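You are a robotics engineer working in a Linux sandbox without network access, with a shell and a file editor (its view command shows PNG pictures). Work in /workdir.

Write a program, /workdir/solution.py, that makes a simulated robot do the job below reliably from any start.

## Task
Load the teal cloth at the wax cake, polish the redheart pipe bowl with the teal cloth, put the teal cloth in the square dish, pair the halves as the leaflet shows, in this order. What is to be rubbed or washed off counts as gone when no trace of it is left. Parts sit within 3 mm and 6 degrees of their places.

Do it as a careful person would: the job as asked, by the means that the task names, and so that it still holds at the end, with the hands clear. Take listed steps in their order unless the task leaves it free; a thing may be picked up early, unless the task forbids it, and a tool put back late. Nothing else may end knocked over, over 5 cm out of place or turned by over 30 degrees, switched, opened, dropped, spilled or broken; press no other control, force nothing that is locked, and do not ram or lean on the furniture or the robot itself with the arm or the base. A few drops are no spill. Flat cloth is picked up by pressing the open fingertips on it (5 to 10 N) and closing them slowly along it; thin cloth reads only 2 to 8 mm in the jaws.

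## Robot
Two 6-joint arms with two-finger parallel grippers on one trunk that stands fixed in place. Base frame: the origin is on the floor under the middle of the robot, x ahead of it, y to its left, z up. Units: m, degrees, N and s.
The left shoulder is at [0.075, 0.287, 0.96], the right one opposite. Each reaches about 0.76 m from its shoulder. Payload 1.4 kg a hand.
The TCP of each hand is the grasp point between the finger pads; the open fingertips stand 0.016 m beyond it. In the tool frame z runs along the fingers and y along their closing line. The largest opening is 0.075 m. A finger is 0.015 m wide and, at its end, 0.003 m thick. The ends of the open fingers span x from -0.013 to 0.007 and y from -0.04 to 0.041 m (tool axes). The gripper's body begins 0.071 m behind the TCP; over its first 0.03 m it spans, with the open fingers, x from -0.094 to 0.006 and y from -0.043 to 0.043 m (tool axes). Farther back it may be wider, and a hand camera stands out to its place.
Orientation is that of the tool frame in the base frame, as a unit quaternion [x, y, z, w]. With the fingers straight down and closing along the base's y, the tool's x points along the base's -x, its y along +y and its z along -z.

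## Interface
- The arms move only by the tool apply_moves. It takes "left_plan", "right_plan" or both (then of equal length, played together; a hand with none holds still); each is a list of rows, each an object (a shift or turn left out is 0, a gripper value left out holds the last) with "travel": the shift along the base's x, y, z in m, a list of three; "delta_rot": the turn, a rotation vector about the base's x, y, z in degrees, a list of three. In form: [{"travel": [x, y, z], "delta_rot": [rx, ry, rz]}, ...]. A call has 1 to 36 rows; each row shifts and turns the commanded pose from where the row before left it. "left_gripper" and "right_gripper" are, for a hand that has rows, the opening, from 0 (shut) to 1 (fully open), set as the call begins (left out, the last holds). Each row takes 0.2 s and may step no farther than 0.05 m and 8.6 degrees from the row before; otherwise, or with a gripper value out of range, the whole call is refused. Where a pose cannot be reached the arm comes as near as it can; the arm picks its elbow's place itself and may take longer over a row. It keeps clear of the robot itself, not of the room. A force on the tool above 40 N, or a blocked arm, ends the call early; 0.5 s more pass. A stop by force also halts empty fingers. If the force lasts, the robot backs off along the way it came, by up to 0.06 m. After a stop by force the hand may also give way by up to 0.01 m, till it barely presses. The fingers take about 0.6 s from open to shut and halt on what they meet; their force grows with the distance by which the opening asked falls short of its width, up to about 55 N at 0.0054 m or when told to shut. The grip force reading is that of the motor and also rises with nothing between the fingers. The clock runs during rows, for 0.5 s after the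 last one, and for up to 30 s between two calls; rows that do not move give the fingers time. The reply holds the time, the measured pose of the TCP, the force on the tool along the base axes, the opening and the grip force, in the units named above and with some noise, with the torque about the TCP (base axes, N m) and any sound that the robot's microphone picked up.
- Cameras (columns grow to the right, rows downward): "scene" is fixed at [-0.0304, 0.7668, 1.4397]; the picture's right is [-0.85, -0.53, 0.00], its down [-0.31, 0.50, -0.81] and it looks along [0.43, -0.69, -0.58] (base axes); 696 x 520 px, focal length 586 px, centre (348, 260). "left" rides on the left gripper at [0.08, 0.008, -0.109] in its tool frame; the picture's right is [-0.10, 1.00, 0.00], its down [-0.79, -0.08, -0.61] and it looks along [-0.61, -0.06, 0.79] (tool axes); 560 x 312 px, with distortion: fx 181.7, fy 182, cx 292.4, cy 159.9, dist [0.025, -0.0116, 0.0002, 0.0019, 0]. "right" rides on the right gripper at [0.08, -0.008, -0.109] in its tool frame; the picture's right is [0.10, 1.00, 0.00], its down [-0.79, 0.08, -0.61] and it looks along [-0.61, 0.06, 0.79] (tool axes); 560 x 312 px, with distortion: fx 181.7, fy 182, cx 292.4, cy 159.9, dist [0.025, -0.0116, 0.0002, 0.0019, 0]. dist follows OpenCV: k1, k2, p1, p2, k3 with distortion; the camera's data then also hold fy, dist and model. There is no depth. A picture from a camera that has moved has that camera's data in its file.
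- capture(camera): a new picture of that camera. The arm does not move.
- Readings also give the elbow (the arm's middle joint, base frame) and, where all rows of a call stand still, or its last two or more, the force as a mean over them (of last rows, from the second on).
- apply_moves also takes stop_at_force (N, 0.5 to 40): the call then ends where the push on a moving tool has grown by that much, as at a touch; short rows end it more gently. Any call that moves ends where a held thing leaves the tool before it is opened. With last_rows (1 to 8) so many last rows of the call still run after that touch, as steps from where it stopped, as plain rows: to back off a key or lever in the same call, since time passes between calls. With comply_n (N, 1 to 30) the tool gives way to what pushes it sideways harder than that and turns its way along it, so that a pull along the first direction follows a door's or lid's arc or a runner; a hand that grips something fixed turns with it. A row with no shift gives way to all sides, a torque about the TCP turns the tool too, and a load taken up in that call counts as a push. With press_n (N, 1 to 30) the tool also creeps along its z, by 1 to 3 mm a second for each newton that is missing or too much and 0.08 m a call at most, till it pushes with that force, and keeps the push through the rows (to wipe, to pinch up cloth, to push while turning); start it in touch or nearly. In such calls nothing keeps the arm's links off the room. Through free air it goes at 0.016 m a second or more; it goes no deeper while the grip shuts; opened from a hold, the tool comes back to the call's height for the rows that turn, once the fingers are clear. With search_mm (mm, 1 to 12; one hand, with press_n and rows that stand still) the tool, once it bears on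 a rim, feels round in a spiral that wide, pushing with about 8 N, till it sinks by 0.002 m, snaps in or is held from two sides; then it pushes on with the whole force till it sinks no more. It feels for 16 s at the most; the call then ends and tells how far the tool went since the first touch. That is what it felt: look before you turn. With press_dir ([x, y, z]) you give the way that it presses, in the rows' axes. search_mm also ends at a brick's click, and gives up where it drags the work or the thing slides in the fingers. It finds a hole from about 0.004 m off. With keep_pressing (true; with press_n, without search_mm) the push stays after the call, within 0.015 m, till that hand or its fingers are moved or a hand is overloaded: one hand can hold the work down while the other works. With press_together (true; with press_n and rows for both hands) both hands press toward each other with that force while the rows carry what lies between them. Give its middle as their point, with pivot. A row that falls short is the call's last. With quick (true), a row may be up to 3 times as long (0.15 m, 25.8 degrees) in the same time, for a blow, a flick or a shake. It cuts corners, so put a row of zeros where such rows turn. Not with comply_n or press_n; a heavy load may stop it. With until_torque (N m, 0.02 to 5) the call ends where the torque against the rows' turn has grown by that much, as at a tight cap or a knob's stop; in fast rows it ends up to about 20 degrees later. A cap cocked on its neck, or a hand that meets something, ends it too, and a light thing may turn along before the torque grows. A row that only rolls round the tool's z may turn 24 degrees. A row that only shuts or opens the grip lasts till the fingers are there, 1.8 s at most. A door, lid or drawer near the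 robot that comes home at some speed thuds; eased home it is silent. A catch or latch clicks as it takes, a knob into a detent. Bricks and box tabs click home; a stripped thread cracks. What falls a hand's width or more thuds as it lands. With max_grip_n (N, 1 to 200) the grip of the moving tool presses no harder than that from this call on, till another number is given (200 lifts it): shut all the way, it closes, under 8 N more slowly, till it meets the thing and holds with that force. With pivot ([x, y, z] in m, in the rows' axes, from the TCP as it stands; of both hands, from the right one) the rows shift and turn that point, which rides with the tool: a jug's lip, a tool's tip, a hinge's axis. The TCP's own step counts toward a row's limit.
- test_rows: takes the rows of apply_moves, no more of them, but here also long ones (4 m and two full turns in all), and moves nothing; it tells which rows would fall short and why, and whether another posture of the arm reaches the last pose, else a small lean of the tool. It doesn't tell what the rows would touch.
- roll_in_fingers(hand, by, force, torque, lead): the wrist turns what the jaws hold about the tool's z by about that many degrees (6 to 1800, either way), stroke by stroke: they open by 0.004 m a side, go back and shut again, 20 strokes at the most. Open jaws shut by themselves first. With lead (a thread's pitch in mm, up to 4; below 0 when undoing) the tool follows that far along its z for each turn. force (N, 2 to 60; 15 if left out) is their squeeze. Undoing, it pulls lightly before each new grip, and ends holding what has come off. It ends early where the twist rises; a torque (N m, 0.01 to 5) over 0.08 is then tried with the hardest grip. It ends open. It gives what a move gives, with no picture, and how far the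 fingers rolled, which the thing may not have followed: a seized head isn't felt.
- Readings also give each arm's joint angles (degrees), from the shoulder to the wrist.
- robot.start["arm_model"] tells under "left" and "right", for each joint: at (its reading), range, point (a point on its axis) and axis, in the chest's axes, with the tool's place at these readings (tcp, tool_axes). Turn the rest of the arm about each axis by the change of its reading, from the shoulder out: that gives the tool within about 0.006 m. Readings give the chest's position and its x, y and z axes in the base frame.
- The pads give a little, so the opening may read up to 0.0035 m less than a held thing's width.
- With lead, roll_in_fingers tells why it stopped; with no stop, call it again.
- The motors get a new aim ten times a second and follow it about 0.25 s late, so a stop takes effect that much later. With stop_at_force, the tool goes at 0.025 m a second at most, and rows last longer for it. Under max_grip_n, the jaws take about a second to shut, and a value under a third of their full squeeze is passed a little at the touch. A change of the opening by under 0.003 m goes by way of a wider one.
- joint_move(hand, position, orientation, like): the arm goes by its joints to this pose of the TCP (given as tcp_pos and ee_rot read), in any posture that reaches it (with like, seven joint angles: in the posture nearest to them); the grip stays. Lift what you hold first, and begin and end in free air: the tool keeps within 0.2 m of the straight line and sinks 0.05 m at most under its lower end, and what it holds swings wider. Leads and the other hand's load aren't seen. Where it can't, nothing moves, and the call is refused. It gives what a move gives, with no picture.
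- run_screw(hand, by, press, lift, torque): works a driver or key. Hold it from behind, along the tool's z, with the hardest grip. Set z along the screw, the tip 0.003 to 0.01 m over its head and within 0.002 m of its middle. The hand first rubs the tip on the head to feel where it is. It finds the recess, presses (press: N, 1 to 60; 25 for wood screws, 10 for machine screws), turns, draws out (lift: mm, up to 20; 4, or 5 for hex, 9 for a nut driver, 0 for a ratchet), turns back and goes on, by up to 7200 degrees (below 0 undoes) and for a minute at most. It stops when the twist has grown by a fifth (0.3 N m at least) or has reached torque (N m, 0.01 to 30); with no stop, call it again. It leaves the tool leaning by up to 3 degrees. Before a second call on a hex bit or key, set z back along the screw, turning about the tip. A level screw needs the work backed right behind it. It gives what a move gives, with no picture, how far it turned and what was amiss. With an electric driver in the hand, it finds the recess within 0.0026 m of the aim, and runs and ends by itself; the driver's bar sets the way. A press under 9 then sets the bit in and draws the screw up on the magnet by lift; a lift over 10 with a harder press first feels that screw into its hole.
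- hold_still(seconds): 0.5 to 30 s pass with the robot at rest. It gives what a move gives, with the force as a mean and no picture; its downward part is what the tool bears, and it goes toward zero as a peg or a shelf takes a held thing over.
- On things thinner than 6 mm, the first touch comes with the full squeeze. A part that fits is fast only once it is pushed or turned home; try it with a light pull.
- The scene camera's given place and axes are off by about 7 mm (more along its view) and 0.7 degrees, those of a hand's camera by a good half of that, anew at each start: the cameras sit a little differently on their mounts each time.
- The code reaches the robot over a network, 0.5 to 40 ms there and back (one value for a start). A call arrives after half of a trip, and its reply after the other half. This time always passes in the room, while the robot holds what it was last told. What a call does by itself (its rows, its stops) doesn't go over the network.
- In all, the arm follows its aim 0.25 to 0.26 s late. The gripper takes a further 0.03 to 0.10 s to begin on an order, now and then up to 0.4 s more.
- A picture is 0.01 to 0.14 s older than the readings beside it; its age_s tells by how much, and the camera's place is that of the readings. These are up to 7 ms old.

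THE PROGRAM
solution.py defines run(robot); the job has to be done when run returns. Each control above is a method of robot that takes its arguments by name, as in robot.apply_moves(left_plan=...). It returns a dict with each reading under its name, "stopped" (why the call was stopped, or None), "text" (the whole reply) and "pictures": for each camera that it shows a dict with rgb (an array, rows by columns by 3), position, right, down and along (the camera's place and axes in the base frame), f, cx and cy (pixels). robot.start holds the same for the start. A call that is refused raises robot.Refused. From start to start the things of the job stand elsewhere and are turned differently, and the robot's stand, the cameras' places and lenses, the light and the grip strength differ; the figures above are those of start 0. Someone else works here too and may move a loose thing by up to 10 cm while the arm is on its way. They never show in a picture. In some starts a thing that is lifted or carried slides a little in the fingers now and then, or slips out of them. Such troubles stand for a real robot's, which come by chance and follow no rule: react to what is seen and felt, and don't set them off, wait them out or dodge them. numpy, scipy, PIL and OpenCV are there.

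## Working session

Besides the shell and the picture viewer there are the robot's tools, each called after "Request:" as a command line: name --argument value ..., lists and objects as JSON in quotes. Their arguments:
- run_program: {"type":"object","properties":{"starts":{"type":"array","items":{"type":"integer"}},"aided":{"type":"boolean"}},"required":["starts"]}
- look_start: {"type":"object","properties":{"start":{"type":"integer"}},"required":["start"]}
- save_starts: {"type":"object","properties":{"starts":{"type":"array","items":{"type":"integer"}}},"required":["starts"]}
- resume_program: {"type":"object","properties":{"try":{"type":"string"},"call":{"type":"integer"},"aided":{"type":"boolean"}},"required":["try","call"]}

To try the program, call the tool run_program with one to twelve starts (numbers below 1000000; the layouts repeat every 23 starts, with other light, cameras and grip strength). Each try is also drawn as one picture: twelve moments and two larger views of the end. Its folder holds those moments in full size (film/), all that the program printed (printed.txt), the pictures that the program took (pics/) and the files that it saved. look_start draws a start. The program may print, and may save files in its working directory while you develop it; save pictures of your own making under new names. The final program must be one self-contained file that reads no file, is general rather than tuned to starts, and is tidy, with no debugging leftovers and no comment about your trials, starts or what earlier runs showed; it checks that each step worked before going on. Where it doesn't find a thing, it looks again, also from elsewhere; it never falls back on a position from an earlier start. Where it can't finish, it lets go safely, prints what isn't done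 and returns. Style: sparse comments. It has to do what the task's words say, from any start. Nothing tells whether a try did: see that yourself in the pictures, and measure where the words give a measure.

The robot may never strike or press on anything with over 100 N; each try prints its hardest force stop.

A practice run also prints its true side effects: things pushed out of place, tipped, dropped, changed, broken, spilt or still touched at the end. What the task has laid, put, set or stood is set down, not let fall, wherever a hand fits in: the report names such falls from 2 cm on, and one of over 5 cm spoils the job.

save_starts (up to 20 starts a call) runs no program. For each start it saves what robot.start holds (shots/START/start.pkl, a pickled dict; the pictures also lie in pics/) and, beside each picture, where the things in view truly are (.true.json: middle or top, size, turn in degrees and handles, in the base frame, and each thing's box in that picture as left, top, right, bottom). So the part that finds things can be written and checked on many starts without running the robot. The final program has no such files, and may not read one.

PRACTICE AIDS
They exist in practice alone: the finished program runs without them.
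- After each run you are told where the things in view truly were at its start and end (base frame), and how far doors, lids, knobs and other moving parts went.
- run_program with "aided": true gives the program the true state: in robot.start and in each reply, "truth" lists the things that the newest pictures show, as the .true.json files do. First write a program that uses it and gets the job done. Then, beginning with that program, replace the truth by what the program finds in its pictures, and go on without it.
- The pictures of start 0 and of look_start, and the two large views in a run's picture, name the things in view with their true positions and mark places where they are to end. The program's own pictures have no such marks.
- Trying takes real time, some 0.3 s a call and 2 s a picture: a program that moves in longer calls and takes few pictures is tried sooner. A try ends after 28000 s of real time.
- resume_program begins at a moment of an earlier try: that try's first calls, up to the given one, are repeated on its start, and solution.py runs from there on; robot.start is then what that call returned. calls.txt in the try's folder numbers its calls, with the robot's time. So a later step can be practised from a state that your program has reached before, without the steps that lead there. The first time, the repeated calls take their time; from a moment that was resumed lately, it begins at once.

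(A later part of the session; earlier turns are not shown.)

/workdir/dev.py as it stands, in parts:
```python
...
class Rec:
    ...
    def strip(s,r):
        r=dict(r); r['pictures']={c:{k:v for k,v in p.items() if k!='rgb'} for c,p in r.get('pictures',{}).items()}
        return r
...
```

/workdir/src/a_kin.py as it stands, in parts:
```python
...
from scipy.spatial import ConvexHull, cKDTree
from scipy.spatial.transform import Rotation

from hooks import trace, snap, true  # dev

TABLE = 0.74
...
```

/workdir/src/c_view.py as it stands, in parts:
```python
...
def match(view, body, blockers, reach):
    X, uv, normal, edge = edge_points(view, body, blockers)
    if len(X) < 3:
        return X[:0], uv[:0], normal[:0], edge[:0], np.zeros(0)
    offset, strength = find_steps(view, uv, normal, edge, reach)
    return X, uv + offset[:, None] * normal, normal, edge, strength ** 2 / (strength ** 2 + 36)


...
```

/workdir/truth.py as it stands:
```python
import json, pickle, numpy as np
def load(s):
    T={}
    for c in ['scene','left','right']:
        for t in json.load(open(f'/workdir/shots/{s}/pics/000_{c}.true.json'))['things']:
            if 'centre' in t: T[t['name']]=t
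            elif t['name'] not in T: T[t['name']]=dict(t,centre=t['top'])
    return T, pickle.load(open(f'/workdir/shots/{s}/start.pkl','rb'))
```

```bash
cd /workdir && cat src/g_hands.py
```

```text
from f_plan import *

GRIP = 40
WIGGLE = np.outer([0.6, 0.9, -1.2, -1.6, 1.6, 2., -1., 0.], np.eye(6)[4])
SURVEY = ((0.42, -25, 0.93, 32), (0.53, -28, 0.88, 35), (0.52, -8, 0.88, 35), (0.40, 15, 0.89, 15),
          (0.26, -5, 0.90, 5), (0.27, -55, 0.90, 5), (0.40, -50, 0.90, 20))


def polar(side, radius, outward, z, tilt):
    """A pose by its distance from the shoulder and its angle away from the robot's middle."""
    R = rz(side * outward)
    return pose(aim(side * outward, tilt), (0.06, 0.3 * side, z) + radius * R[:, 0])


def parked(side):
    return pose(aim(0, 10), (0.27, 0.38 * side, 0.93))


def hover(T):
    return shift(*(0.055 * UP - 0.03 * T[:3, 2] * (1, 1, 0))) @ T


class Hands(World):
    """Looking, picking up and setting down."""

    def park(self, arm):
        if norm(arm.T[:3, 3] - parked(arm.side)[:3, 3]) > 0.05:
            arm.travel(parked(arm.side))

    def move(self, arm, T, height=CRUISE, **options):
        """Sends one hand somewhere, with the other out of its way."""
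        if not self.other(arm).steadying:
            self.park(self.other(arm))
        arm.travel(T, height, **options)

    def begin(self):
        """Finds the rack, which anchors everything else, and looks over the table with both hands."""
        racks = [self.overview(self.robot.start['pictures']['scene'])]
        for arm in self.arms:
            arm.jump(ik(arm.side, parked(arm.side)))
        for outward in (45, 15, -30):
            if max(rack.merit for rack in racks) < 0.7:
                for arm in self.arms:
                    arm.travel(polar(arm.side, 0.22, outward, 0.95, 10))
                racks.append(self.overview(self.robot.capture(camera='scene')['pictures']['scene']))
        for arm in self.arms:
            if max(rack.merit for rack in racks) < 0.5:
                self.move(arm, polar(arm.side, *SURVEY[0]))
                racks.append(self.overview(self.robot.capture(camera=arm.name)['pictures'][arm.name]))
        rack = max(racks, key=lambda rack: rack.merit)
        trace('rack', rack.T[:3, 3] * 1e3, [round(r.merit, 2) for r in racks])  # dev
        if rack.merit < 0.45:
            raise Trouble('the rack was not found')
        self.rack = rack.moved(cov=spread(0.01, 0.01))
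        for arm in self.arms:
            mounted = False
            for place in SURVEY:
                self.move(arm, polar(arm.side, *place))
                mounted = mounted or self.find_mount(arm)
                view = self.look(arm)
                trace(arm.name, 'survey', mounted, view.rack, view.score)  # dev

    def viewpoint(self, arm, point, veer=0):
        """A pose from which the hand's camera sees a point of the table just below the fingers."""
        azimuth = np.degrees(np.arctan2(point[1] - 0.3 * arm.side, point[0] - 0.06)) + veer
        tilts = np.arange(5., 48, 3)
        R = aim(azimuth, tilts)
        eye = np.r_[point[:2], TABLE + (0.22 if arm.held else 0.18)] - np.outer(0.17 * np.tan(np.radians(tilts + 20)), rz(azimuth)[:, 0])
        poses = pose(R, eye - R @ arm.mount[:3, 3])
        fine = (joint_room(arm.joints(poses)) > 8) & (poses[:, 0, 3] > 0.25)
        return poses[fine.argmax()] if fine.any() else None

    def look_at(self, point, focus, veer=0):
        for arm in sorted(self.arms, key=lambda a: (a.held is not None, -a.side * point[1])):
            T = self.viewpoint(arm, point, veer)
            if T is not None and not arm.steadying:
                self.move(arm, T, opening=None if arm.held else OPEN)
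                return self.look(arm, focus)

    def sight(self, arm, name):
        return name in self.look(arm, [name]).fresh

    def lose(self, name):
        if name in self.things:
            self.things[name].trust = min(self.things[name].trust, 0.2)
        raise Trouble(f'the {name} is not where it was')

    def knows(self, name):
        return name in self.things and self.things[name].trust > 0.5

    def find(self, name):
        """A thing whose place is unsure is looked for round where it last was, then all over the table."""
        near = zip([0, 0, *ring(0.09, 4)], (0, 35, 0, 0, 0, 0)) if name in self.last_seen else ()
        points = [(self.last_seen[name] + d, veer) for d, veer in near]
        points += [(np.array([x, y, TABLE]), 0) for y in (-0.2, -0.4, 0., 0.2, 0.4) for x in (0.33, 0.5, 0.7)]
        for point, veer in points:
            if self.knows(name):
                break
            trace('seeking', name, point * 1e3)  # dev
            self.look_at(point, [name], veer)
        if not self.knows(name):
            raise Trouble(f'the {name} was not found')
        return self.things[name]

    def check_unmoved(self, name, planned):
        moved = between(planned, self.things[name].T)
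        if norm(moved[:3]) > 0.012 or norm(moved[3:]) > 12:
            raise Trouble(f'the {name} has moved')

    def hover_over(self, arm, name, T):
        """Brings the hand over its pose T on a part, and makes sure that the part is still there."""
        planned = self.things[name].T
        self.move(arm, hover(planned @ T), opening=OPEN)
        if not self.sight(arm, name):
            self.lose(name)
        self.check_unmoved(name, planned)
        return planned

    def reach_for(self, arm, name, grasp):
        """Brings the open fingers round a part in steps, with a look after each."""
        planned, roomy = self.hover_over(arm, name, grasp.T), grasp.gap >= PICK_GAP
        self.mishaps.append((arm, self.things[name].T @ grasp.T))
        for height in (0.028, 0.) if roomy else (0.028, 0.014, 0.):
            arm.go(shift(z=height) @ self.things[name].T @ grasp.T, 0.012, opening=grasp.gap)
            for _ in range(3):
                seen = self.sight(arm, name)
                if not seen and height > 0.02 and self.things[name].trust < 0.4:
                    self.lose(name)
                self.check_unmoved(name, planned)
                goal = shift(z=height) @ self.things[name].T @ grasp.T
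                trace('reach', height, seen, self.things[name].merit, arm.miss(goal, TIP))  # dev
                across = 2.2 if roomy else 0.9
                if arm.settle(goal, TIP, (across, across, 4 if height else 1.8), 2.5, 5) == 0 or roomy:
                    break
        if norm(arm.miss(goal, TIP)[:3]) > 0.005:
            raise Trouble(f'the fingers did not get round the {name}')

    def take_hold(self, arm, name, grasp):
        self.reach_for(arm, name, grasp)
        arm.grip(0, GRIP)
        trace('shut', arm.gap * 1e3)  # dev
        if grasp.width == WIDTH and 0.005 < arm.gap - WIDTH < 0.01:
            arm.grip(arm.gap + 0.01)
            clear = shift(*-0.0045 * self.things[name].T[:3, 0]) @ arm.T
            arm.go(clear, 0.003)
            arm.settle(clear, TIP, (1.5, 1.5, 1.8), 3, 2)
            arm.grip(0, GRIP)
            trace('shut again', arm.gap * 1e3, arm.miss(clear, TIP))  # dev
        if abs(arm.gap - grasp.width) > 0.003:
            raise Trouble(f'the grip on the {name} is not square')
        self.mishaps.pop()

    def pick(self, arm, name, grasp):
        self.take_hold(arm, name, grasp)
        self.sight(arm, name)
        part = self.things.pop(name)
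        T = inv(arm.T) @ part.T
        trace('in hand', between(inv(grasp.T), T))  # dev
        axis = T[:3, np.abs(T[1, :3]).argmax()]
        T[:3, :3] = turn(np.degrees(np.cross(axis, (0, np.sign(axis[1]), 0)))) @ T[:3, :3]
        T[1, 3] -= apply(T, (0, 0, part.shape.middle[2]))[1]
        arm.held = Body(part.shape, T, material=part.material)
        arm.held.name, arm.held.grasped, arm.held.width, arm.held.merit = name, T, arm.gap, part.merit

    def watch(self, arm, focus=()):
        """A look with something in the hand."""
        if not self.still_holds(arm):
            raise Trouble(f'the {arm.held.name} slipped out of the fingers')
        return self.look(arm, focus)

    def carry(self, arm, place):
        self.move(arm, place @ inv(arm.held.T))
        self.watch(arm, [arm.held.name])

    def bring(self, arm, place, step=0.01, **options):
        arm.go(place @ inv(arm.held.T), step, **options)
        self.watch(arm)

    def off(self, arm, place):
        """How the held part lies in the frame of its place."""
        return between(np.eye(4), inv(place) @ arm.T @ arm.held.T)

    def height_over(self, arm, place):
        return apply(inv(place) @ arm.T @ arm.held.T, arm.held.shape.points)[:, 2].min()

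    def release(self, arm, T, gap):
        """Lets go of a part that rests at T, and lifts the hand off it."""
        held, arm.held = arm.held, None
        self.things[held.name] = part = held.moved(T, 4 * FLAT)
        self.last_seen[held.name] = part.middle
        part.trust = 0.8
        arm.relax(rest=4, opening=gap)
        arm.go(shift(z=0.03) @ arm.T, 0.012)
        return self.look(arm, [held.name])

    def put_down(self, arm, place, gap):
        self.carry(arm, shift(z=0.035) @ place)
        self.bring(arm, shift(z=0.006) @ place)
        for _ in range(2):
            height = self.height_over(arm, place)
            trace('down', self.off(arm, place), height * 1e3)  # dev
            if height < 0.0012:
                break
            arm.go(shift(z=-height - 0.002) @ arm.T, 0.004, touching=True)
            self.watch(arm)
        T = arm.T @ arm.held.T
        self.release(arm, on_table(T[0, 3], T[1, 3], yaw_of(T)), gap)

    def line_up(self, arm, place, mm):
        """Holds the part at a place in the air, above all true across the rack."""
        for _ in range(4):
            trace('over', self.off(arm, place), arm.held.merit)  # dev
            if arm.settle(place @ inv(arm.held.T), arm.held.T[:3, 3], mm, (2, 2, 0.9), 2) == 0:
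                return
            self.watch(arm)

    def lowered(self, arm, depth, place):
        """Joint angles that lower the part by the shoulder alone, while the wrist keeps it in line with a place."""
        T = place.copy()
        T[2, 3] = (arm.T @ arm.held.T)[2, 3] - depth
        return arm.correction(T @ inv(arm.held.T), arm.held.T[:3, 3], np.sqrt(np.diag(spread((30, 0.3, 0.3), (3, 30, 0.7)))), [1, 4, 5])

    def holding(self, arm, place):
        return arm.joints(arm.within_reach(place @ inv(arm.held.T)))

    def seat_bowl(self, arm, home):
        """The bowl's low end dips into the pocket, slides along it to the rail, and then the high end drops in."""
        def at(x, z, dip):
            return home @ pose(ry(dip), (x, 0, z))

        self.carry(arm, at(-0.013, 0.035, DIP))
        self.bring(arm, at(-0.009, 0.014, DIP), 0.007)
        self.line_up(arm, at(-0.009, 0.012, DIP), (3, 0.7, 2.5))
        down = [self.lowered(arm, self.off(arm, home)[2] - z, at(0, 0, DIP)) for z in (0., -0.004)]
        arm.follow(np.vstack([np.linspace(arm.q, down[0], 6)[1:], np.linspace(*down, 8) + WIGGLE]), touching=True, rest=1)
        self.watch(arm)
        trace('dipped', self.off(arm, home), arm.force)  # dev
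        if self.off(arm, home)[2] > 0.0068:
            return False
        ahead = [self.holding(arm, at(*step)) for step in ((0.005, 0., DIP - 2), (0.003, -0.003, 0), (0., -0.006, 0))]
        path = [np.linspace(arm.q, ahead[0], 7)[1:], np.linspace(*ahead[:2], 3)[1:], np.linspace(*ahead[1:], 8) + WIGGLE / 2]
        arm.follow(np.vstack(path), touching=True, rest=1)
        self.watch(arm)
        trace('sunk', self.off(arm, home), arm.force)  # dev
        return apply(inv(home) @ arm.T @ arm.held.T, (-LENGTH / 2, 0, 0))[2] < 0.0035

    def seat_stem(self, arm, home):
        """The stem comes down on the bowl's slope and slides on it to the rail."""
        self.carry(arm, home @ shift(-0.016, 0, 0.021))
        self.bring(arm, home @ shift(-0.009, 0, 0.006), 0.007)
        self.line_up(arm, home @ shift(-0.007, 0, 0.0045), (2.8, 0.7, 2.2))
        down = self.lowered(arm, self.height_over(arm, home) + 0.003, arm.T @ arm.held.T)
        arm.follow(np.linspace(arm.q, down, 5)[1:], touching=True, rest=1)
        self.watch(arm)
        trace('down', self.off(arm, home), self.height_over(arm, home) * 1e3, arm.force)  # dev
        arm.follow(np.linspace(arm.q, self.holding(arm, home @ shift(0.005, 0, -0.001)), 7)[1:], touching=True, rest=1)
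        self.watch(arm)
        off = self.off(arm, home)
        trace('pushed', off, self.height_over(arm, home) * 1e3, arm.force)  # dev
        return abs(off[1]) < 0.0016 and abs(off[5]) < 3 and self.height_over(arm, home) < 0.004

    def seat(self, arm, name):
        home = self.home(name)
        if not any((self.seat_bowl if 'bowl' in name else self.seat_stem)(arm, home) for _ in range(3)):
            raise Trouble(f'the {name} does not go into its place')
        if not self.examine(self.release(arm, home, RACK_GAP), name):
            self.inspect(name)

    def inspect(self, name):
        """Looks at a part's place in the rack from several sides until it shows the part there."""
        point = apply(self.home(name), describe(name)[0].middle)
        for veer in (0, 25, -25):
            view = self.look_at(point, [name], veer)
            if view and self.examine(view, name):
                return
        raise Trouble(f'the {name} is not in its place')

    def lies_at(self, name, place, within):
        """Whether a part lies at the place that belongs to another, or to itself."""
        return name in self.things and norm((self.things[name].middle - self.home(place)[:3, 3])[:2]) < within

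    def drag(self, name):
        """Draws a part over the table with the shut fingertips on top of it."""
        arm, poke, way = Planner(self, [name]).drag(self.things[name], GRASPS[name.split()[1]][0])
        trace('DRAG', name, arm.name, way * 1e3, apply(poke, TIP) * 1e3, arm.joints(self.things[name].T @ poke), true(name))  # dev
        planned = self.hover_over(arm, name, poke)
        for height in (0.02, 0.007):
            arm.go(shift(z=height) @ self.things[name].T @ poke, 0.01, opening=0, max_grip_n=GRIP)
            self.sight(arm, name)
            self.check_unmoved(name, planned)
            T = self.things[name].T @ poke
            arm.settle(shift(z=height) @ T, TIP, (2, 2, 3), 4)
        T, pull = arm.within_reach(shift(z=-0.003) @ T), 1.5 * way / norm(way)
        path = [arm.lean(arm.joints(arm.within_reach(shift(z=z) @ T)), -push * UP, TIP) for z, push in ((0.005, 0), (0.002, 0), (0, 1), (0, 2), (0, 3))]
        path += [arm.lean(arm.joints(shift(*s * way) @ T), pull - 3 * UP, TIP) for s in np.linspace(0, 1, int(norm(way) / 0.005))]
        arm.follow(path, touching=True, rest=1)
        trace('dragged', arm.miss(shift(*way) @ T, TIP), arm.force)  # dev
        self.things[name].T, self.things[name].trust = shift(*way) @ self.things[name].T, 0.3
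        self.last_seen[name] = self.things[name].middle
        arm.go(hover(arm.T), 0.012)
        arm.grip(OPEN)
        self.sight(arm, name)

    def move_part(self, name, route, finish):
        """Follows a route leg by leg, planning anew each time the part lies on the table."""
        for _ in range(7):
            leg = route(self.find(name).T)
            trace('LEG', name, leg.arm.name, leg.last, leg.cost, 'tilt', np.degrees(np.arccos(-leg.grasp.T[2, 2])), 'gap', leg.grasp.gap * 1e3, leg.place[:2, 3] * 1e3, yaw_of(leg.place))  # dev
            if leg.cost > 45 and off_rack(self.rack, self.things[name]) > 0:
                self.drag(name)
                continue
            if not np.isfinite(leg.cost):
                raise Trouble(f'no hand can get at the {name}')
            self.pick(leg.arm, name, leg.grasp)
            if leg.last:
                return finish(leg)
            self.put_down(leg.arm, leg.place, leg.grasp.gap)
        raise Trouble(f'the {name} did not get to its place')

    def route_home(self, name, start):
        return Planner(self, [name, name.replace('stem', 'bowl')]).route_home(name.split()[1], start, self.home(name))

    def pair(self, name):
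        self.move_part(name, lambda T: self.route_home(name, T), lambda leg: self.seat(leg.arm, name))
        trace('DONE', name, true(name))  # dev

    def recover(self):
        """Back to empty hands above the table; the cloth alone stays in its hand."""
        for arm in (self.right, self.left):
            held, arm.steadying = arm.held, False
            if held and not self.still_holds(arm):
                self.last_seen[held.name], arm.held = arm.T[:3, 3], None
            if not arm.held and arm.lowest(arm.T) < 0.05 and arm.gap > 0.01:
                arm.relax(rest=3, opening=max(arm.gap + 0.008, RACK_GAP))
            arm.rise(CRUISE, 0.012)
        for arm in self.arms:
            if arm.held and arm.held.shape.solids:
                self.set_aside(arm)

    def still_holds(self, arm):
        return abs(arm.gap - arm.held.width) < 0.01 if arm.held.shape.solids else arm.gap > 0.0012

    def set_aside(self, arm):
        planner = Planner(self)
        places, extra = planner.staging()
        cost = planner.cost(arm, places @ inv(arm.held.T), PICK_GAP) + extra + 10 * norm(places[:, :3, 3] - arm.T[:3, 3])
        self.put_down(arm, places[cost.argmin()], arm.gap + 0.016)
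```

```bash
cd /workdir && cat src/h_job.py src/hooks.py; cat tr.sh
```

```text
from g_hands import *

BOWL = 'redheart bowl'
PINCH_GAP, PRESS = 0.045, 4
HANGING = Shape([], outline(rectangle((-0.04, 0.04), (-0.015, 0.015), 0.035), UP))
HOLD = grasp('bowl', 0, 45, back=0.011)
RUB = pose(ry(20) @ aim(90, 5), (0.004, 0, 0.003)) @ shift(*-TIP)


class Job(Hands):
    """The steps of the task. The right hand works the cloth while the left one steadies the bowl."""

    def __init__(self, robot):
        super().__init__(robot)
        self.waxed, self.hazy, self.trouble = False, None, None

    def easiest(self, arm, point, azimuths, gap, skip, turn_cost=0.):
        """The most upright comfortable pose with the fingertips at a point."""
        azimuth, tilt = np.meshgrid(azimuths, np.arange(4, 42, 3))
        poses = tips_at(aim(azimuth, tilt), point)
        cost = Planner(self, skip).cost(arm, poses, gap) + 0.1 * tilt + turn_cost
        if not np.isfinite(cost.min()):
            raise Trouble(f'the {arm.name} hand cannot get at the {skip[0]}')
        return poses.reshape(-1, 4, 4)[cost.argmin()]

    def beside(self, arm, T):
        """Above a pose and to the side nearer the arm, so that the hanging cloth hides nothing there."""
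        poses = shift(z=0.07) @ T @ pose(p=[(0, -0.06, 0), (0, 0.06, 0)])
        return poses[norm(poses[:, :2, 3] - (0.3, 0.3 * arm.side)).argmin()]

    def take_cloth(self):
        arm = self.right
        cloth, skew = self.find('cloth'), np.tile([0, -12, 12, -25, 25], 2)
        T = self.easiest(arm, cloth.middle, yaw_of(cloth.T) + np.repeat([0, 180], 5) + skew, PINCH_GAP, ['cloth'], 0.12 * np.abs(skew))
        self.move(arm, shift(z=0.035) @ hover(T), opening=OPEN)
        self.look(arm, ['cloth'])
        if self.things['cloth'].trust < 0.5 or norm(self.things['cloth'].middle - cloth.middle) > 0.015:
            raise Trouble('the cloth has moved')
        T = shift(*self.things['cloth'].middle - cloth.middle) @ T
        arm.go(shift(z=0.025) @ T, 0.015, opening=PINCH_GAP)
        view = self.look(arm)
        if view.sample(view.maps['teal'], view.project(apply(T, TIP) + ring(0.012, 8))).mean() < 0.5:
            self.lose('cloth')
        arm.go(shift(z=0.007) @ T, 0.008)
        arm.settle(shift(z=0.005) @ T, TIP, (3, 3, 3), 4)
        arm.go(shift(z=-0.014) @ T, 0.005, touching=True)
        arm.send(rest=10, opening=0, max_grip_n=7)
        arm.send(rest=3, opening=0, max_grip_n=200)
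        trace('pinch', arm.gap * 1e3, 'tilt', np.degrees(np.arccos(-T[2, 2])), arm.force, arm.miss(T, TIP))  # dev
        self.things.pop('cloth')
        arm.held = Body(HANGING, shift(*TIP))
        arm.held.name = 'cloth'
        arm.go(shift(z=0.07) @ T, 0.01)
        self.watch(arm)

    def scrub(self, arm, face, T, reach, edge, rounds):
        """Presses the cloth on a face and moves it to and fro along the face's x; gives the distance that it slid.

        The arm is soft, so it also leans into each stroke, by as much as the last strokes fell short.
        """
        along, across, normal = face[:3, :3].T
        arm.go(shift(*0.012 * normal) @ T, 0.01)
        arm.settle(shift(*0.012 * normal) @ T, TIP, 3, 4, 2)
        drive, aside, way, at, distance = {1: 1.2, -1: 1.5}, 0., -1, 0., 0.
        path = [arm.lean(arm.joints(shift(*z * normal) @ T), -push * normal, TIP) for z, push in ((0.007, 0), (0.003, 0), (0, 1), (0, 2.5), (0, PRESS))]
        for lap in range(rounds):
            for _ in range(1 if lap < 4 else 3):
                for s, share in ((-0.6, 0.7), (0., 1), (0.6, 1), (1, 1), (1, 1)):
                    q = arm.joints(shift(*way * s * reach * along) @ T)
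                    path.append(arm.lean(q, way * share * drive[way] * along + aside * across - PRESS * normal, TIP))
                way = -way
            arm.follow(path, touching=True)
            x, y, z = -arm.miss(T, TIP)[:3] @ face[:3, :3]
            trace('scrub', np.array([x, y, z]) * 1e3, drive[-way], aside, arm.force, arm.gap * 1e3)  # dev
            if z < -0.007 or abs(x) > edge or not self.still_holds(arm):
                break
            drive[-way] = np.clip(drive[-way] + 130 * (reach + way * x), 0, 2 * PRESS)
            aside = np.clip(aside - 70 * y, -2, 2)
            distance, at, path = distance + abs(x - at) * (1 if lap < 4 else 3), x, []
        arm.go(shift(*0.04 * normal) @ T, 0.012)
        return distance

    def load_cloth(self):
        arm = self.right
        if not arm.held:
            self.take_cloth()
        wax = self.find('wax')
        top = apply(wax.T, (0, 0, 0.032))
        T = self.easiest(arm, top, yaw_of(wax.T) + np.arange(0, 360, 15), 0.004, ['wax'])
        self.move(arm, self.beside(arm, T), 0.045)
        if 'wax' not in self.watch(arm, ['wax']).fresh:
            self.lose('wax')
        if norm(self.things['wax'].middle - wax.middle) > 0.015:
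            raise Trouble('the wax has moved')
        T = shift(*self.things['wax'].middle - wax.middle) @ T
        arm.go(shift(z=0.04) @ T, 0.015)
        if self.scrub(arm, wax.T @ pose(rz(90)), T, 0.02, 0.036, 6) < 0.1:
            self.lose('wax')
        self.watch(arm)
        self.waxed = True

    def bench_costs(self, planner, places):
        cost = planner.cost(self.left, places @ HOLD.T, HOLD.gap) + planner.cost(self.right, places @ SEAT @ RUB, 0.004)
        return cost + 20 * ramp(norm(places[..., :3, 3] - self.things['wax'].middle), 0.19, 0.1)

    def bench_bowl(self):
        """Sees to it that the bowl lies where one hand can hold it and the other rub it."""
        def benches():
            planner = Planner(self, [BOWL])
            places, extra = planner.staging()
            cost = extra + self.bench_costs(planner, places)
            best = np.argsort(cost)[:25]
            return planner, places[best], cost[best]

        def route(start):
            planner, places, cost = benches()
            return planner.route('bowl', start, places, lambda grasps: planner.costs(grasps, places) + 2 * (cost - cost[0])[:, None])

        self.find('wax')
        for _ in range(3):
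            start = self.find(BOWL).T
            planner, _, cost = benches()
            trace('bench', self.bench_costs(planner, start[None]), cost[0])  # dev
            if self.bench_costs(planner, start[None])[0] < cost[0] + 5:
                return
            if self.right.held and route(start).cost > 45:
                self.lay_cloth_aside()
            self.move_part(BOWL, route, lambda leg: self.put_down(leg.arm, leg.place, leg.grasp.gap))

    def redness(self):
        """The haze greys the bowl; this is its red over its green, as the hand that holds it sees it."""
        view = self.look(self.left, [BOWL])
        inside = cv2.erode(view.cover(self.things[BOWL].pieces()[:1]).astype(np.uint8), np.ones((7, 7))) > 0
        if (inside & ~view.hidden).sum() < 30:
            raise Trouble('the bowl cannot be seen')
        trace('red', np.percentile(view.tint[inside & ~view.hidden, 0], [5, 25, 50, 75, 95]) * 100)  # dev
        return np.median(view.tint[inside & ~view.hidden, 0])

    def rub_bowl(self):
        """Rubs until a whole further round makes the bowl no redder, and gives its redness then."""
        left, right = self.arms
        self.take_hold(left, BOWL, HOLD)
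        left.steadying = True
        reds, rubbed = [self.redness()], 0.
        self.hazy = self.hazy or reds[0]
        face = self.things[BOWL].T @ SEAT
        right.travel(shift(*0.05 * face[:3, 2] + 0.03 * face[:3, 0]) @ face @ RUB, 0.045)
        right.go(shift(*0.035 * face[:3, 2]) @ face @ RUB, 0.015)
        for _ in range(14):
            self.watch(right)
            face = self.things[BOWL].T @ SEAT
            rubbed += self.scrub(right, face, face @ RUB, 0.009, 0.018, 7)
            trace('rubbed', rubbed * 1e3)  # dev
            if rubbed > 0.15:
                reds, rubbed = reds + [self.redness()], 0.
                if len(reds) > 2 and reds[-1] < reds[-2] + 0.025:
                    break
        else:
            raise Trouble('the cloth does not stay on the bowl')
        self.watch(right)
        self.park(right)
        left.steadying = False
        left.relax(rest=4, opening=PICK_GAP)
        left.go(hover(left.T), 0.012)
        self.sight(left, BOWL)
        return reds[-1]

    def polish(self):
        """Where the bowl stops short of a deep red, fresh wax shows whether more haze comes off."""
        red = 0.
        for _ in range(4):
            self.bench_bowl()
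            if not self.waxed or not self.right.held:
                self.load_cloth()
            before, red = red, self.rub_bowl()
            if red > self.hazy + 0.42 or self.hazy + 0.15 < red < before + 0.04:
                return
            self.waxed = False
        raise Trouble('the haze does not come off the bowl')

    def lay_cloth(self, T):
        arm = self.right
        arm.go(shift(z=0.04) @ T, 0.015)
        arm.settle(shift(z=0.04) @ T, TIP, (2, 2, 8), 5)
        arm.go(T, 0.007, touching=True)
        arm.held, self.last_seen['cloth'] = None, apply(T, TIP)
        arm.relax(rest=4, opening=0.03)
        arm.go(shift(z=0.1) @ T, 0.015)

    def lay_cloth_aside(self):
        places, extra = Planner(self).spots()
        place = places[(extra + 8 * norm(places - (0.4, -0.15, TABLE))).argmin()]
        T = self.easiest(self.right, place + 0.008 * UP, np.arange(0, 360, 15), 0.03, ['cloth'])
        self.move(self.right, shift(z=0.09) @ T, 0.045)
        self.lay_cloth(T)

    def put_cloth(self):
        arm = self.right
        if not arm.held and self.cloth_in_dish():
            return
        if not arm.held:
            self.take_cloth()
        dish = self.find('dish')
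        T = self.easiest(arm, apply(dish.T, (0, 0, 0.016)), yaw_of(dish.T) + np.array([90, -90, 0, 180]), 0.03, ['dish'], np.array([0, 0, 4, 4]))
        self.move(arm, shift(z=0.09) @ T, 0.045)
        self.watch(arm, ['dish'])
        if self.things['dish'].trust < 0.5 or norm(self.things['dish'].middle - dish.middle) > 0.015:
            raise Trouble('the dish has moved')
        self.lay_cloth(shift(*self.things['dish'].middle - dish.middle) @ T)
        self.look(arm, ['dish', 'cloth'])
        if not self.cloth_in_dish():
            raise Trouble('the cloth is not in the dish')

    def cloth_in_dish(self):
        cloth, dish = self.find('cloth'), self.find('dish')
        P = np.abs(apply(inv(dish.T), cloth.patch)[:, :2])
        trace('cloth in dish', apply(inv(dish.T), cloth.middle) * 1e3, (P < (0.068, 0.058)).all(1).mean(), true('dish'))  # dev
        return (P < (0.068, 0.058)).all(1).mean() > 0.88

    def next_part(self, left_over, faults):
        """Bowls go before stems and easy parts before hard ones, which leaves more room for those."""
        best, least = None, np.inf
        for name in left_over:
            bowl = name.replace('stem', 'bowl')
            blocked = any(self.lies_at(other, name, 0.04) for other in left_over if other != name)
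            cost = 40 * faults[name] + 35 * ('stem' in name) + 200 * blocked
            if cost < least and faults[name] < 7 and (name == bowl or bowl not in left_over):
                cost += np.clip(self.route_home(name, self.things[name].T).cost - 22, 0, 30) if self.knows(name) else 30
                best, least = (name, cost) if cost < least else (best, least)
        return best

    def pair_all(self):
        """Seats every part, then looks over the whole rack and does again whatever has not stayed in its place."""
        faults = dict.fromkeys(PARTS, 0)
        left_over = sorted(PARTS, key=lambda name: name != BOWL)
        for _ in range(3):
            while left_over:
                name = self.next_part(left_over, faults)
                if name is None:
                    raise Trouble(f'these are not in their places: {", ".join(left_over)}')
                if self.attempt(self.pair, name):
                    left_over.remove(name)
                    continue
                faults[name] += 1
                bowl = name.replace('stem', 'bowl')
                if faults[name] > 1 and bowl != name and not self.lies_at(name, name, 0.04) and not self.attempt(self.inspect, bowl):
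                    left_over.append(bowl)
            stems = [name for name in PARTS if 'stem' in name]
            for y in (-0.07, 0.07):
                view = self.look_at(apply(self.rack.T, (0, y, 0.04)), ())
                stems = [name for name in stems if not (view and vantage(view, self.things[name]) > 0.9 and self.examine(view, name))]
            left_over = [name for name in stems if not self.attempt(self.inspect, name)]
            if not left_over:
                return
        raise Trouble(f'these do not stay in their places: {", ".join(left_over)}')

    def attempt(self, step, *arguments):
        """Tells whether a step worked; after any trouble the hands are cleared first."""
        try:
            step(*arguments)
            return True
        except Trouble as trouble:
            trace('TROUBLE', trouble)  # dev
            self.trouble = trouble
        for _ in range(3):
            try:
                self.recover()
                return False
            except Trouble as trouble:
                trace('TROUBLE in recovery', trouble)  # dev
                continue
        return False

    def finish(self):
        """Lays down whatever is still held and takes the hands away."""
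        self.attempt(self.recover)
        if self.right.held and not self.right.held.shape.solids:
            self.attempt(self.lay_cloth_aside)
        for arm in self.arms:
            self.attempt(self.park, arm)


def run(robot):
    job = Job(robot)
    steps = [(job.begin, 2, 'looking over the table'), (job.polish, 8, 'waxing the cloth and polishing the redheart bowl'),
             (job.put_cloth, 6, 'putting the cloth in the dish'), (job.pair_all, 1, 'pairing the halves')]
    try:
        while steps and any(job.attempt(steps[0][0]) for _ in range(steps[0][1])):
            steps.pop(0)
    except Exception as error:
        trace('ERROR', __import__('traceback').format_exc())  # dev
        job.trouble = error
    job.finish()
    print(f'Not done: {"; ".join(step[2] for step in steps)} ({job.trouble})' if steps else 'Done.')
"""dev-only tracing; the build strips every line that ends in '# dev'"""
import numpy as np, pickle, os
S={'rec':None,'f':None,'n':0}
def fmt(a):
    if isinstance(a,np.ndarray):
        a=a.astype(float)
        if a.shape==(6,): a=a*[1e3,1e3,1e3,1,1,1]
        return '['+' '.join(f'{x:.1f}' for x in a.ravel())+']'
    return f'{a:.2f}' if isinstance(a,(float,np.floating)) else str(a)
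def trace(*a):
    r=S['rec']
    if r is None: return
    if S['f'] is None: S['f']=open('trace.txt','w')
    S['f'].write(f"{len(r.log)-1} p{S['n']} t{r.t:.0f} "+' '.join(fmt(x) for x in a)+'\n'); S['f'].flush()
def snap(w,v,arm):
    r=S['rec']
    if r is None: return
    S['n']+=1
    r.snaps.append(dict(call=len(r.log)-1,T=v.T,arm=arm.name,score=v.score,fresh=set(v.fresh),hidden=np.packbits(v.hidden),rack=w.rack.T,tool=arm.T,mount=arm.mount,
        things={n:(b.T,b.support,b.merit,b.trust) for n,b in w.things.items()},held=arm.held and hasattr(arm.held,'grasped') and (arm.held.name,arm.T@arm.held.T,arm.held.merit)))
def true(name):
    r=S['rec']; t=r and r.truth.get({'wax':'wax cake','dish':'square dish'}.get(name,name.replace(' ',' pipe ')))
    if not t: return ''
    c=np.array(r.first['teal cloth']['centre'])+(.130,.108,0)
    return f"TRUE {np.round((np.array(t['centre'])-c)*1e3-(0,0,-2),1).tolist()} {t.get('yaw')} {t.get('tilt','')}"
def which(robot):
    """dev: the layout number, from the true place of the wax"""
    import truth
    w=[t for t in robot.start['truth'] if t['name']=='wax cake' or 'bowl' in t['name'] and 'centre' in t]
    return min(range(23),key=lambda s:sum(np.abs(np.array(truth.load(s)[0].get(t['name'],t)['centre'])-t['centre']).sum() for t in w))
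#!/bin/bash
# tr.sh RUN: short digest of a trace
grep "TROUBLE\|ERROR\|DRAG\|dragged\|SLID\|seeking\| red \|cloth in\|DONE\|bench" runs/$1/trace.txt | sed 's/TRUE.*//; s/the //g' | cut -c1-${2:-130}
```

```bash
cd /workdir && cat > build.py <<'EOF'
"""build.py: concatenates src/a..h into one self-contained file (final.py)"""
import glob,re,sys
out=[]
for i,f in enumerate(sorted(glob.glob('/workdir/src/[a-h]_*.py'))):
    L=[l.rstrip('\n') for l in open(f)]
    L=[l for l in L if not l.endswith('# dev') and not re.match(r'from [a-h]_\w+ import \*',l)]
    out.append('\n'.join(L).strip('\n'))
s='\n\n\n'.join(out)+'\n'
s=re.sub(r'\n{4,}','\n\n\n',s)
s=s.replace('import Rotation\n\n\n','import Rotation\n\n')
open(sys.argv[1] if len(sys.argv)>1 else '/workdir/final.py','w').write(s)
compile(s,'final','exec')
print(len(s.splitlines()),'lines; dev words:',re.findall(r'\b(trace|snap|true\(|truth|hooks|dev)\b',s))
EOF
python build.py && cat top.py | head -40 && python top.py 12 && python -c "
import truth
t=truth.load(12)[0]
for k,v in t.items(): print(k,{a:b for a,b in v.items() if a in('centre','yaw','size','tilt')})"
```

```text
2038 lines; dev words: ['trace', 'trace']
"""top.py STARTS: plan views of the true layouts"""
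from t2 import *
def plan_view(w,T=None,label='',extra=()):
    im=np.full((560,760,3),235,np.uint8); px=lambda P: np.rint(np.stack([(0.55-P[...,1])*700,(0.9-P[...,0])*700],-1)).astype(np.int32)
    col={'wood':(60,170,220),'purple':(140,40,130),'pale':(255,255,255),'dark':(30,30,30),'red':(40,40,200)}
    for side in (1,-1):
        for r in (.66,.72): cv2.circle(im,tuple(px(np.array([.06,.3*side])).tolist()),int(r*700),(190,190,190),1)
    for n,b in [('rack',w.rack)]+list(w.things.items()):
        for P in b.pieces():
            h=cv2.convexHull(px(P)); cv2.fillConvexPoly(im,h,col.get(WOODS.get(n.split()[0],'wood')) if n!='dish' else (220,220,220)); cv2.polylines(im,[h],True,(0,0,0))
        if n in PARTS: cv2.putText(im,n.split()[1][0],tuple((px(b.middle)+(14,-10)).tolist()),0,.45,(255,0,0),1)
    for n,t in (T or {}).items():
        if n not in [tname(k) for k in w.things] and 'size' in t and t['centre'][0]>.15:
            h=px(apply(on_table(*t['centre'][:2],t.get('yaw',0)),rectangle((-t['size'][0]/2,t['size'][0]/2),(-t['size'][1]/2,t['size'][1]/2),0))); cv2.polylines(im,[h],True,(0,140,0))
    for P in extra: cv2.polylines(im,[cv2.convexHull(px(P))],True,(0,0,255))
    cv2.putText(im,label,(5,25),0,.8,(0,0,255),2); return im
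if __name__=='__main__':
    ims=[]
    for s in map(int,sys.argv[1:]):
        w,T=fake_world(s); ims.append(plan_view(w,T,str(s))[:430])
    save(ims,2)
teal cloth {'centre': [0.505, 0.052, 0.742]}
wax cake {'centre': [0.42, -0.044, 0.755], 'size': [0.05, 0.075, 0.03], 'yaw': 75.0, 'tilt': 0}
redheart pipe bowl {'centre': [0.464, -0.251, 0.757], 'size': [0.045, 0.034, 0.035], 'yaw': 37.0, 'tilt': 0}
square dish {'centre': [0.3, -0.188, 0.748], 'size': [0.125, 0.105, 0.016], 'yaw': 104.0, 'tilt': 0}
boxwood pipe bowl {'centre': [0.421, 0.173, 0.757], 'size': [0.045, 0.034, 0.035], 'yaw': 136.0, 'tilt': 0}
boxwood pipe stem {'centre': [0.427, -0.163, 0.745], 'size': [0.045, 0.034, 0.022], 'yaw': 19.0, 'tilt': 15}
purpleheart pipe bowl {'centre': [0.412, 0.502, 0.757], 'size': [0.045, 0.034, 0.035], 'yaw': -149.0, 'tilt': 0}
purpleheart pipe stem {'centre': [0.737, 0.016, 0.745], 'size': [0.045, 0.034, 0.022], 'yaw': -2.0, 'tilt': 15}
holly pipe bowl {'centre': [0.496, 0.341, 0.757], 'size': [0.045, 0.034, 0.035], 'yaw': 173.0, 'tilt': 0}
holly pipe stem {'centre': [0.559, -0.05, 0.745], 'size': [0.045, 0.034, 0.022], 'yaw': 11.0, 'tilt': 15}
ebony pipe bowl {'centre': [0.426, 0.316, 0.757], 'size': [0.045, 0.034, 0.035], 'yaw': -175.0, 'tilt': 0}
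ebony pipe stem {'centre': [0.651, -0.163, 0.745], 'size': [0.045, 0.034, 0.022], 'yaw': 3.0, 'tilt': 15}
redheart pipe stem {'centre': [0.689, -0.088, 0.745], 'size': [0.045, 0.034, 0.022], 'yaw': 1.0, 'tilt': 15}
```

```bash
cd /workdir && grep -n "trace" final.py | head; ls v/ | head; python - <<'EOF'
import cv2
im=cv2.imread('/workdir/v/a.jpg'); print(im.shape)
EOF
ls shots/12 shots/12/pics
```

```text
1003:        doubt = np.sqrt(np.trace(sway[:3, :3])) / 0.2 * view.f[0] + np.radians(np.sqrt(np.trace(sway[3:, 3:]))) * view.f[0]
1.txt
2.txt
a.jpg
a.png
b.jpg
cams0.pkl
m0.jpg
m1.jpg
m2.jpg
m3.jpg
(430, 1520, 3)
shots/12:
pics
start.pkl

shots/12/pics:
000_left.json
000_left.png
000_left.true.json
000_right.json
000_right.png
000_right.true.json
000_scene.json
000_scene.png
000_scene.true.json
```

View /workdir/v/a.jpg

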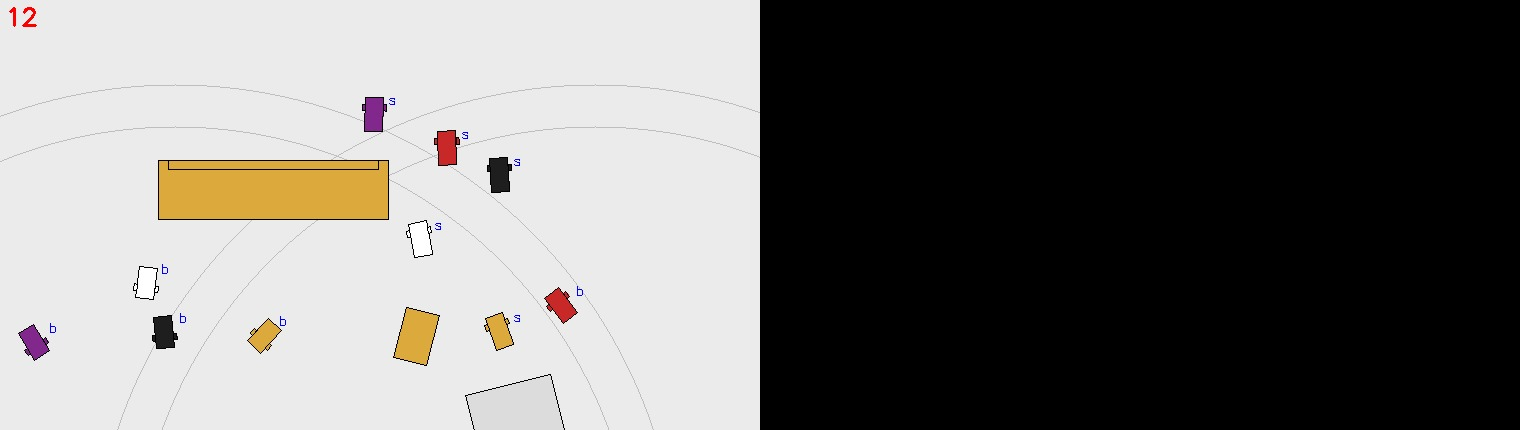

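```bash
cd /workdir && cat x_drag.py && ls runs/020_start12 runs/020_start12/film && grep -v " X " runs/020_start12/trace.txt | tail -12 | cut -c1-200
```

```text
import sys; sys.path[:0]=['/workdir','/workdir/src']
import dev, hooks
from h_job import *
def run(robot):
    r=dev.Rec(robot)
    try:
        j=Job(r); j.begin()
        far=hooks.which(robot)==12
        if far: name='purpleheart stem'; V=((64,-75,3,180,-.015),(64,-75,3,225,-.015),(64,-75,3,205,-.010),(64,-75,7,205,-.015),(64,-75,1.2,205,-.015),(62,-50,3,205,-.015),(60,-30,3,205,-.015),(58,0,3,205,-.015))
        else: name='redheart stem'; V=((50,0,3,180,0),(50,0,1.2,180,0),(50,0,7,180,0),(50,0,3,0,-.005),(56,0,3,180,0),(56,15,3,180,0),(56,0,3,225,0),(56,0,3,180,-.012))
        for tilt,roll,push,d,x0 in V:
          try:
            part=j.find(name); arm=j.left if part.middle[1]>0.1 else j.right
            az=np.degrees(np.arctan2(part.middle[1]-.3*arm.side,part.middle[0]-.06))
            pt=apply(part.T,(x0,0,.0155+x0*.274))
            poke=inv(part.T)@tips_at(aim(az,tilt)@rz(roll),pt+.003*UP)
            if joint_room(arm.joints(shift(z=-.003)@part.T@poke))<0: trace('X out of reach',tilt,roll,x0); continue
            way=.03*(part.T[:3,:3]@rz(d)[:,0])
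            planned=j.hover_over(arm,name,poke); C=lambda: r.truth[name.replace(' ',' pipe ')]; c0=np.array(C()['centre'])
            for height in (0.02, 0.007):
                arm.go(shift(z=height) @ j.things[name].T @ poke, 0.01, opening=0, max_grip_n=GRIP)
                j.sight(arm, name)
                T = j.things[name].T @ poke
                arm.settle(shift(z=height) @ T, TIP, (2, 2, 3), 4)
            T, pull = arm.within_reach(shift(z=-0.003) @ T), push/2 * way / norm(way)
            path = [arm.lean(arm.joints(arm.within_reach(shift(z=z) @ T)), -p*push/3 * UP, TIP) for z, p in ((0.005, 0), (0.002, 0), (0, 1), (0, 2), (0, 3))]
            arm.follow(path,touching=True,rest=1); o=[]; R=part.T[:3,:3]
            for a,b in ((0,0),(0,.2),(.2,.4),(.4,.6),(.6,.8),(.8,1)):
                if b: arm.follow([arm.lean(arm.joints(shift(*s * way) @ T), pull - push * UP, TIP) for s in np.linspace(a, b, 3)[1:]], touching=True)
                j.look(arm) if b==0 else r.capture(camera=arm.name)
                m=(apply(arm.T,TIP)-part.T[:3,3])@R*1e3; c=(np.array(C()['centre'])-c0)@R*1e3
                o.append(f"tip {m[0]:.0f},{m[1]:.0f},{m[2]:.0f} p {c[0]:.0f},{c[1]:.0f} {C().get('yaw'):.0f}/{C().get('tilt')} |")
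            arm.go(hover(arm.T), 0.012); arm.grip(OPEN); j.things[name].trust=.3; j.sight(arm, name)
            trace('X',tilt,roll,push,d,x0*1e3,'elbow',arm.joints(T)[2],*o,(np.array(C()['centre'])-c0)@R*1e3)
          except Trouble as e:
            trace('X TROUBLE',e); j.recover()
    finally: r.save()
runs/020_start12:
calls.txt
film
film.png
log.pkl
pics
printed.txt
snaps.pkl.gz
solution.py
trace.txt

runs/020_start12/film:
00_0s.png
01_23s.png
02_37s.png
03_58s.png
04_72s.png
05_90s.png
06_103s.png
07_122s.png
08_138s.png
09_165s.png
10_184s.png
11_217s.png
11 p4 t19 left survey True True 0.81
13 p5 t23 left survey True True 0.87
15 p6 t28 left survey True True 0.85
17 p7 t31 left survey True True 0.78
21 p8 t40 right survey True True 0.81
23 p9 t44 right survey True True 0.82
25 p10 t48 right survey True True 0.81
27 p11 t51 right survey True False 0.88
29 p12 t54 right survey True True 0.79
31 p13 t58 right survey True False 0.90
33 p14 t60 right survey True True 0.81
129 p32 t184 RESYNC right
```

```bash
cd /workdir && python - <<'EOF'
import cv2,numpy as np
a=[cv2.imread(f'runs/020_start12/film/{n}.png') for n in ('05_90s','07_122s','10_184s')]
print(a[0].shape)
cv2.imwrite('v/a.jpg',np.hstack(a))
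EOF
cat sn.py | head -30; ls runs/020_start12/pics | head -70 | tr '\n' ' '
```

```text
(400, 640, 3)
"""sn.py RUN picture-numbers [cols scale crop]: overlays of the program's own fits"""
from vis import *
import gzip,pickle
def snaps(run):
    d=sorted(glob.glob(f'/workdir/runs/{run}') or glob.glob(f'/workdir/runs/{run}*'))[0]
    return dev.load(run),pickle.load(gzip.open(d+'/snaps.pkl.gz'))
def view_of(log,s):
    v=View(dev.pic(log[s['call']][2]['pictures'][s['arm']])); v.T=s['T']; v.hidden=np.unpackbits(s['hidden']).reshape(v.hidden.shape)>0; return v
def overlay(log,s,k,scale=1,crop=None,marks=True):
    v=view_of(log,s); B=[Body(SHAPES['rack'],s['rack'])]; B[0].support=1
    for n,(T,su,m,t) in s['things'].items():
        b=Body(SHAPES[n.split()[-1]],T); b.support=float(n in s['fresh']); B.append(b)
    if s['held']:
        b=Body(SHAPES[s['held'][0].split()[-1]],s['held'][1]); b.support=s['held'][2]; B.append(b); v.hidden[:]=False
    im=draw(v,B if marks else [],scale,crop,B,mask=False); cv2.putText(im,f"p{k} {s['arm'][0]} {s['score']:.2f}",(4,18),0,.6,(0,0,255),2); return im
if __name__=='__main__':
    a=sys.argv; log,S=snaps(a[1]); crop=eval(a[5]) if len(a)>5 else None
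    save([overlay(log,S[abs(k)-1],abs(k),float(a[4]) if len(a)>4 else 1,crop,k>0) for k in eval(a[2])],int(a[3]) if len(a)>3 else 3)
000_left.json 000_left.png 000_right.json 000_right.png 000_scene.json 000_scene.png 005_left.json 005_left.png 006_left.json 006_left.png 008_left.json 008_left.png 011_left.json 011_left.png 013_left.json 013_left.png 016_left.json 016_left.png 018_left.json 018_left.png 021_left.json 021_left.png 025_right.json 025_right.png 026_right.json 026_right.png 029_right.json 029_right.png 031_right.json 031_right.png 034_right.json 034_right.png 036_right.json 036_right.png 039_right.json 039_right.png 041_right.json 041_right.png 044_right.json 044_right.png 046_right.json 046_right.png 049_right.json 049_right.png 056_right.json 056_right.png 058_right.json 058_right.png 060_right.json 060_right.png 063_right.json 063_right.png 065_right.json 065_right.png 067_right.json 067_right.png 071_right.json 071_right.png 075_right.json 075_right.png 077_right.json 077_right.png 082_right.json 082_right.png 089_right.json 089_right.png 092_right.json 092_right.png 094_right.json 094_right.png 
```

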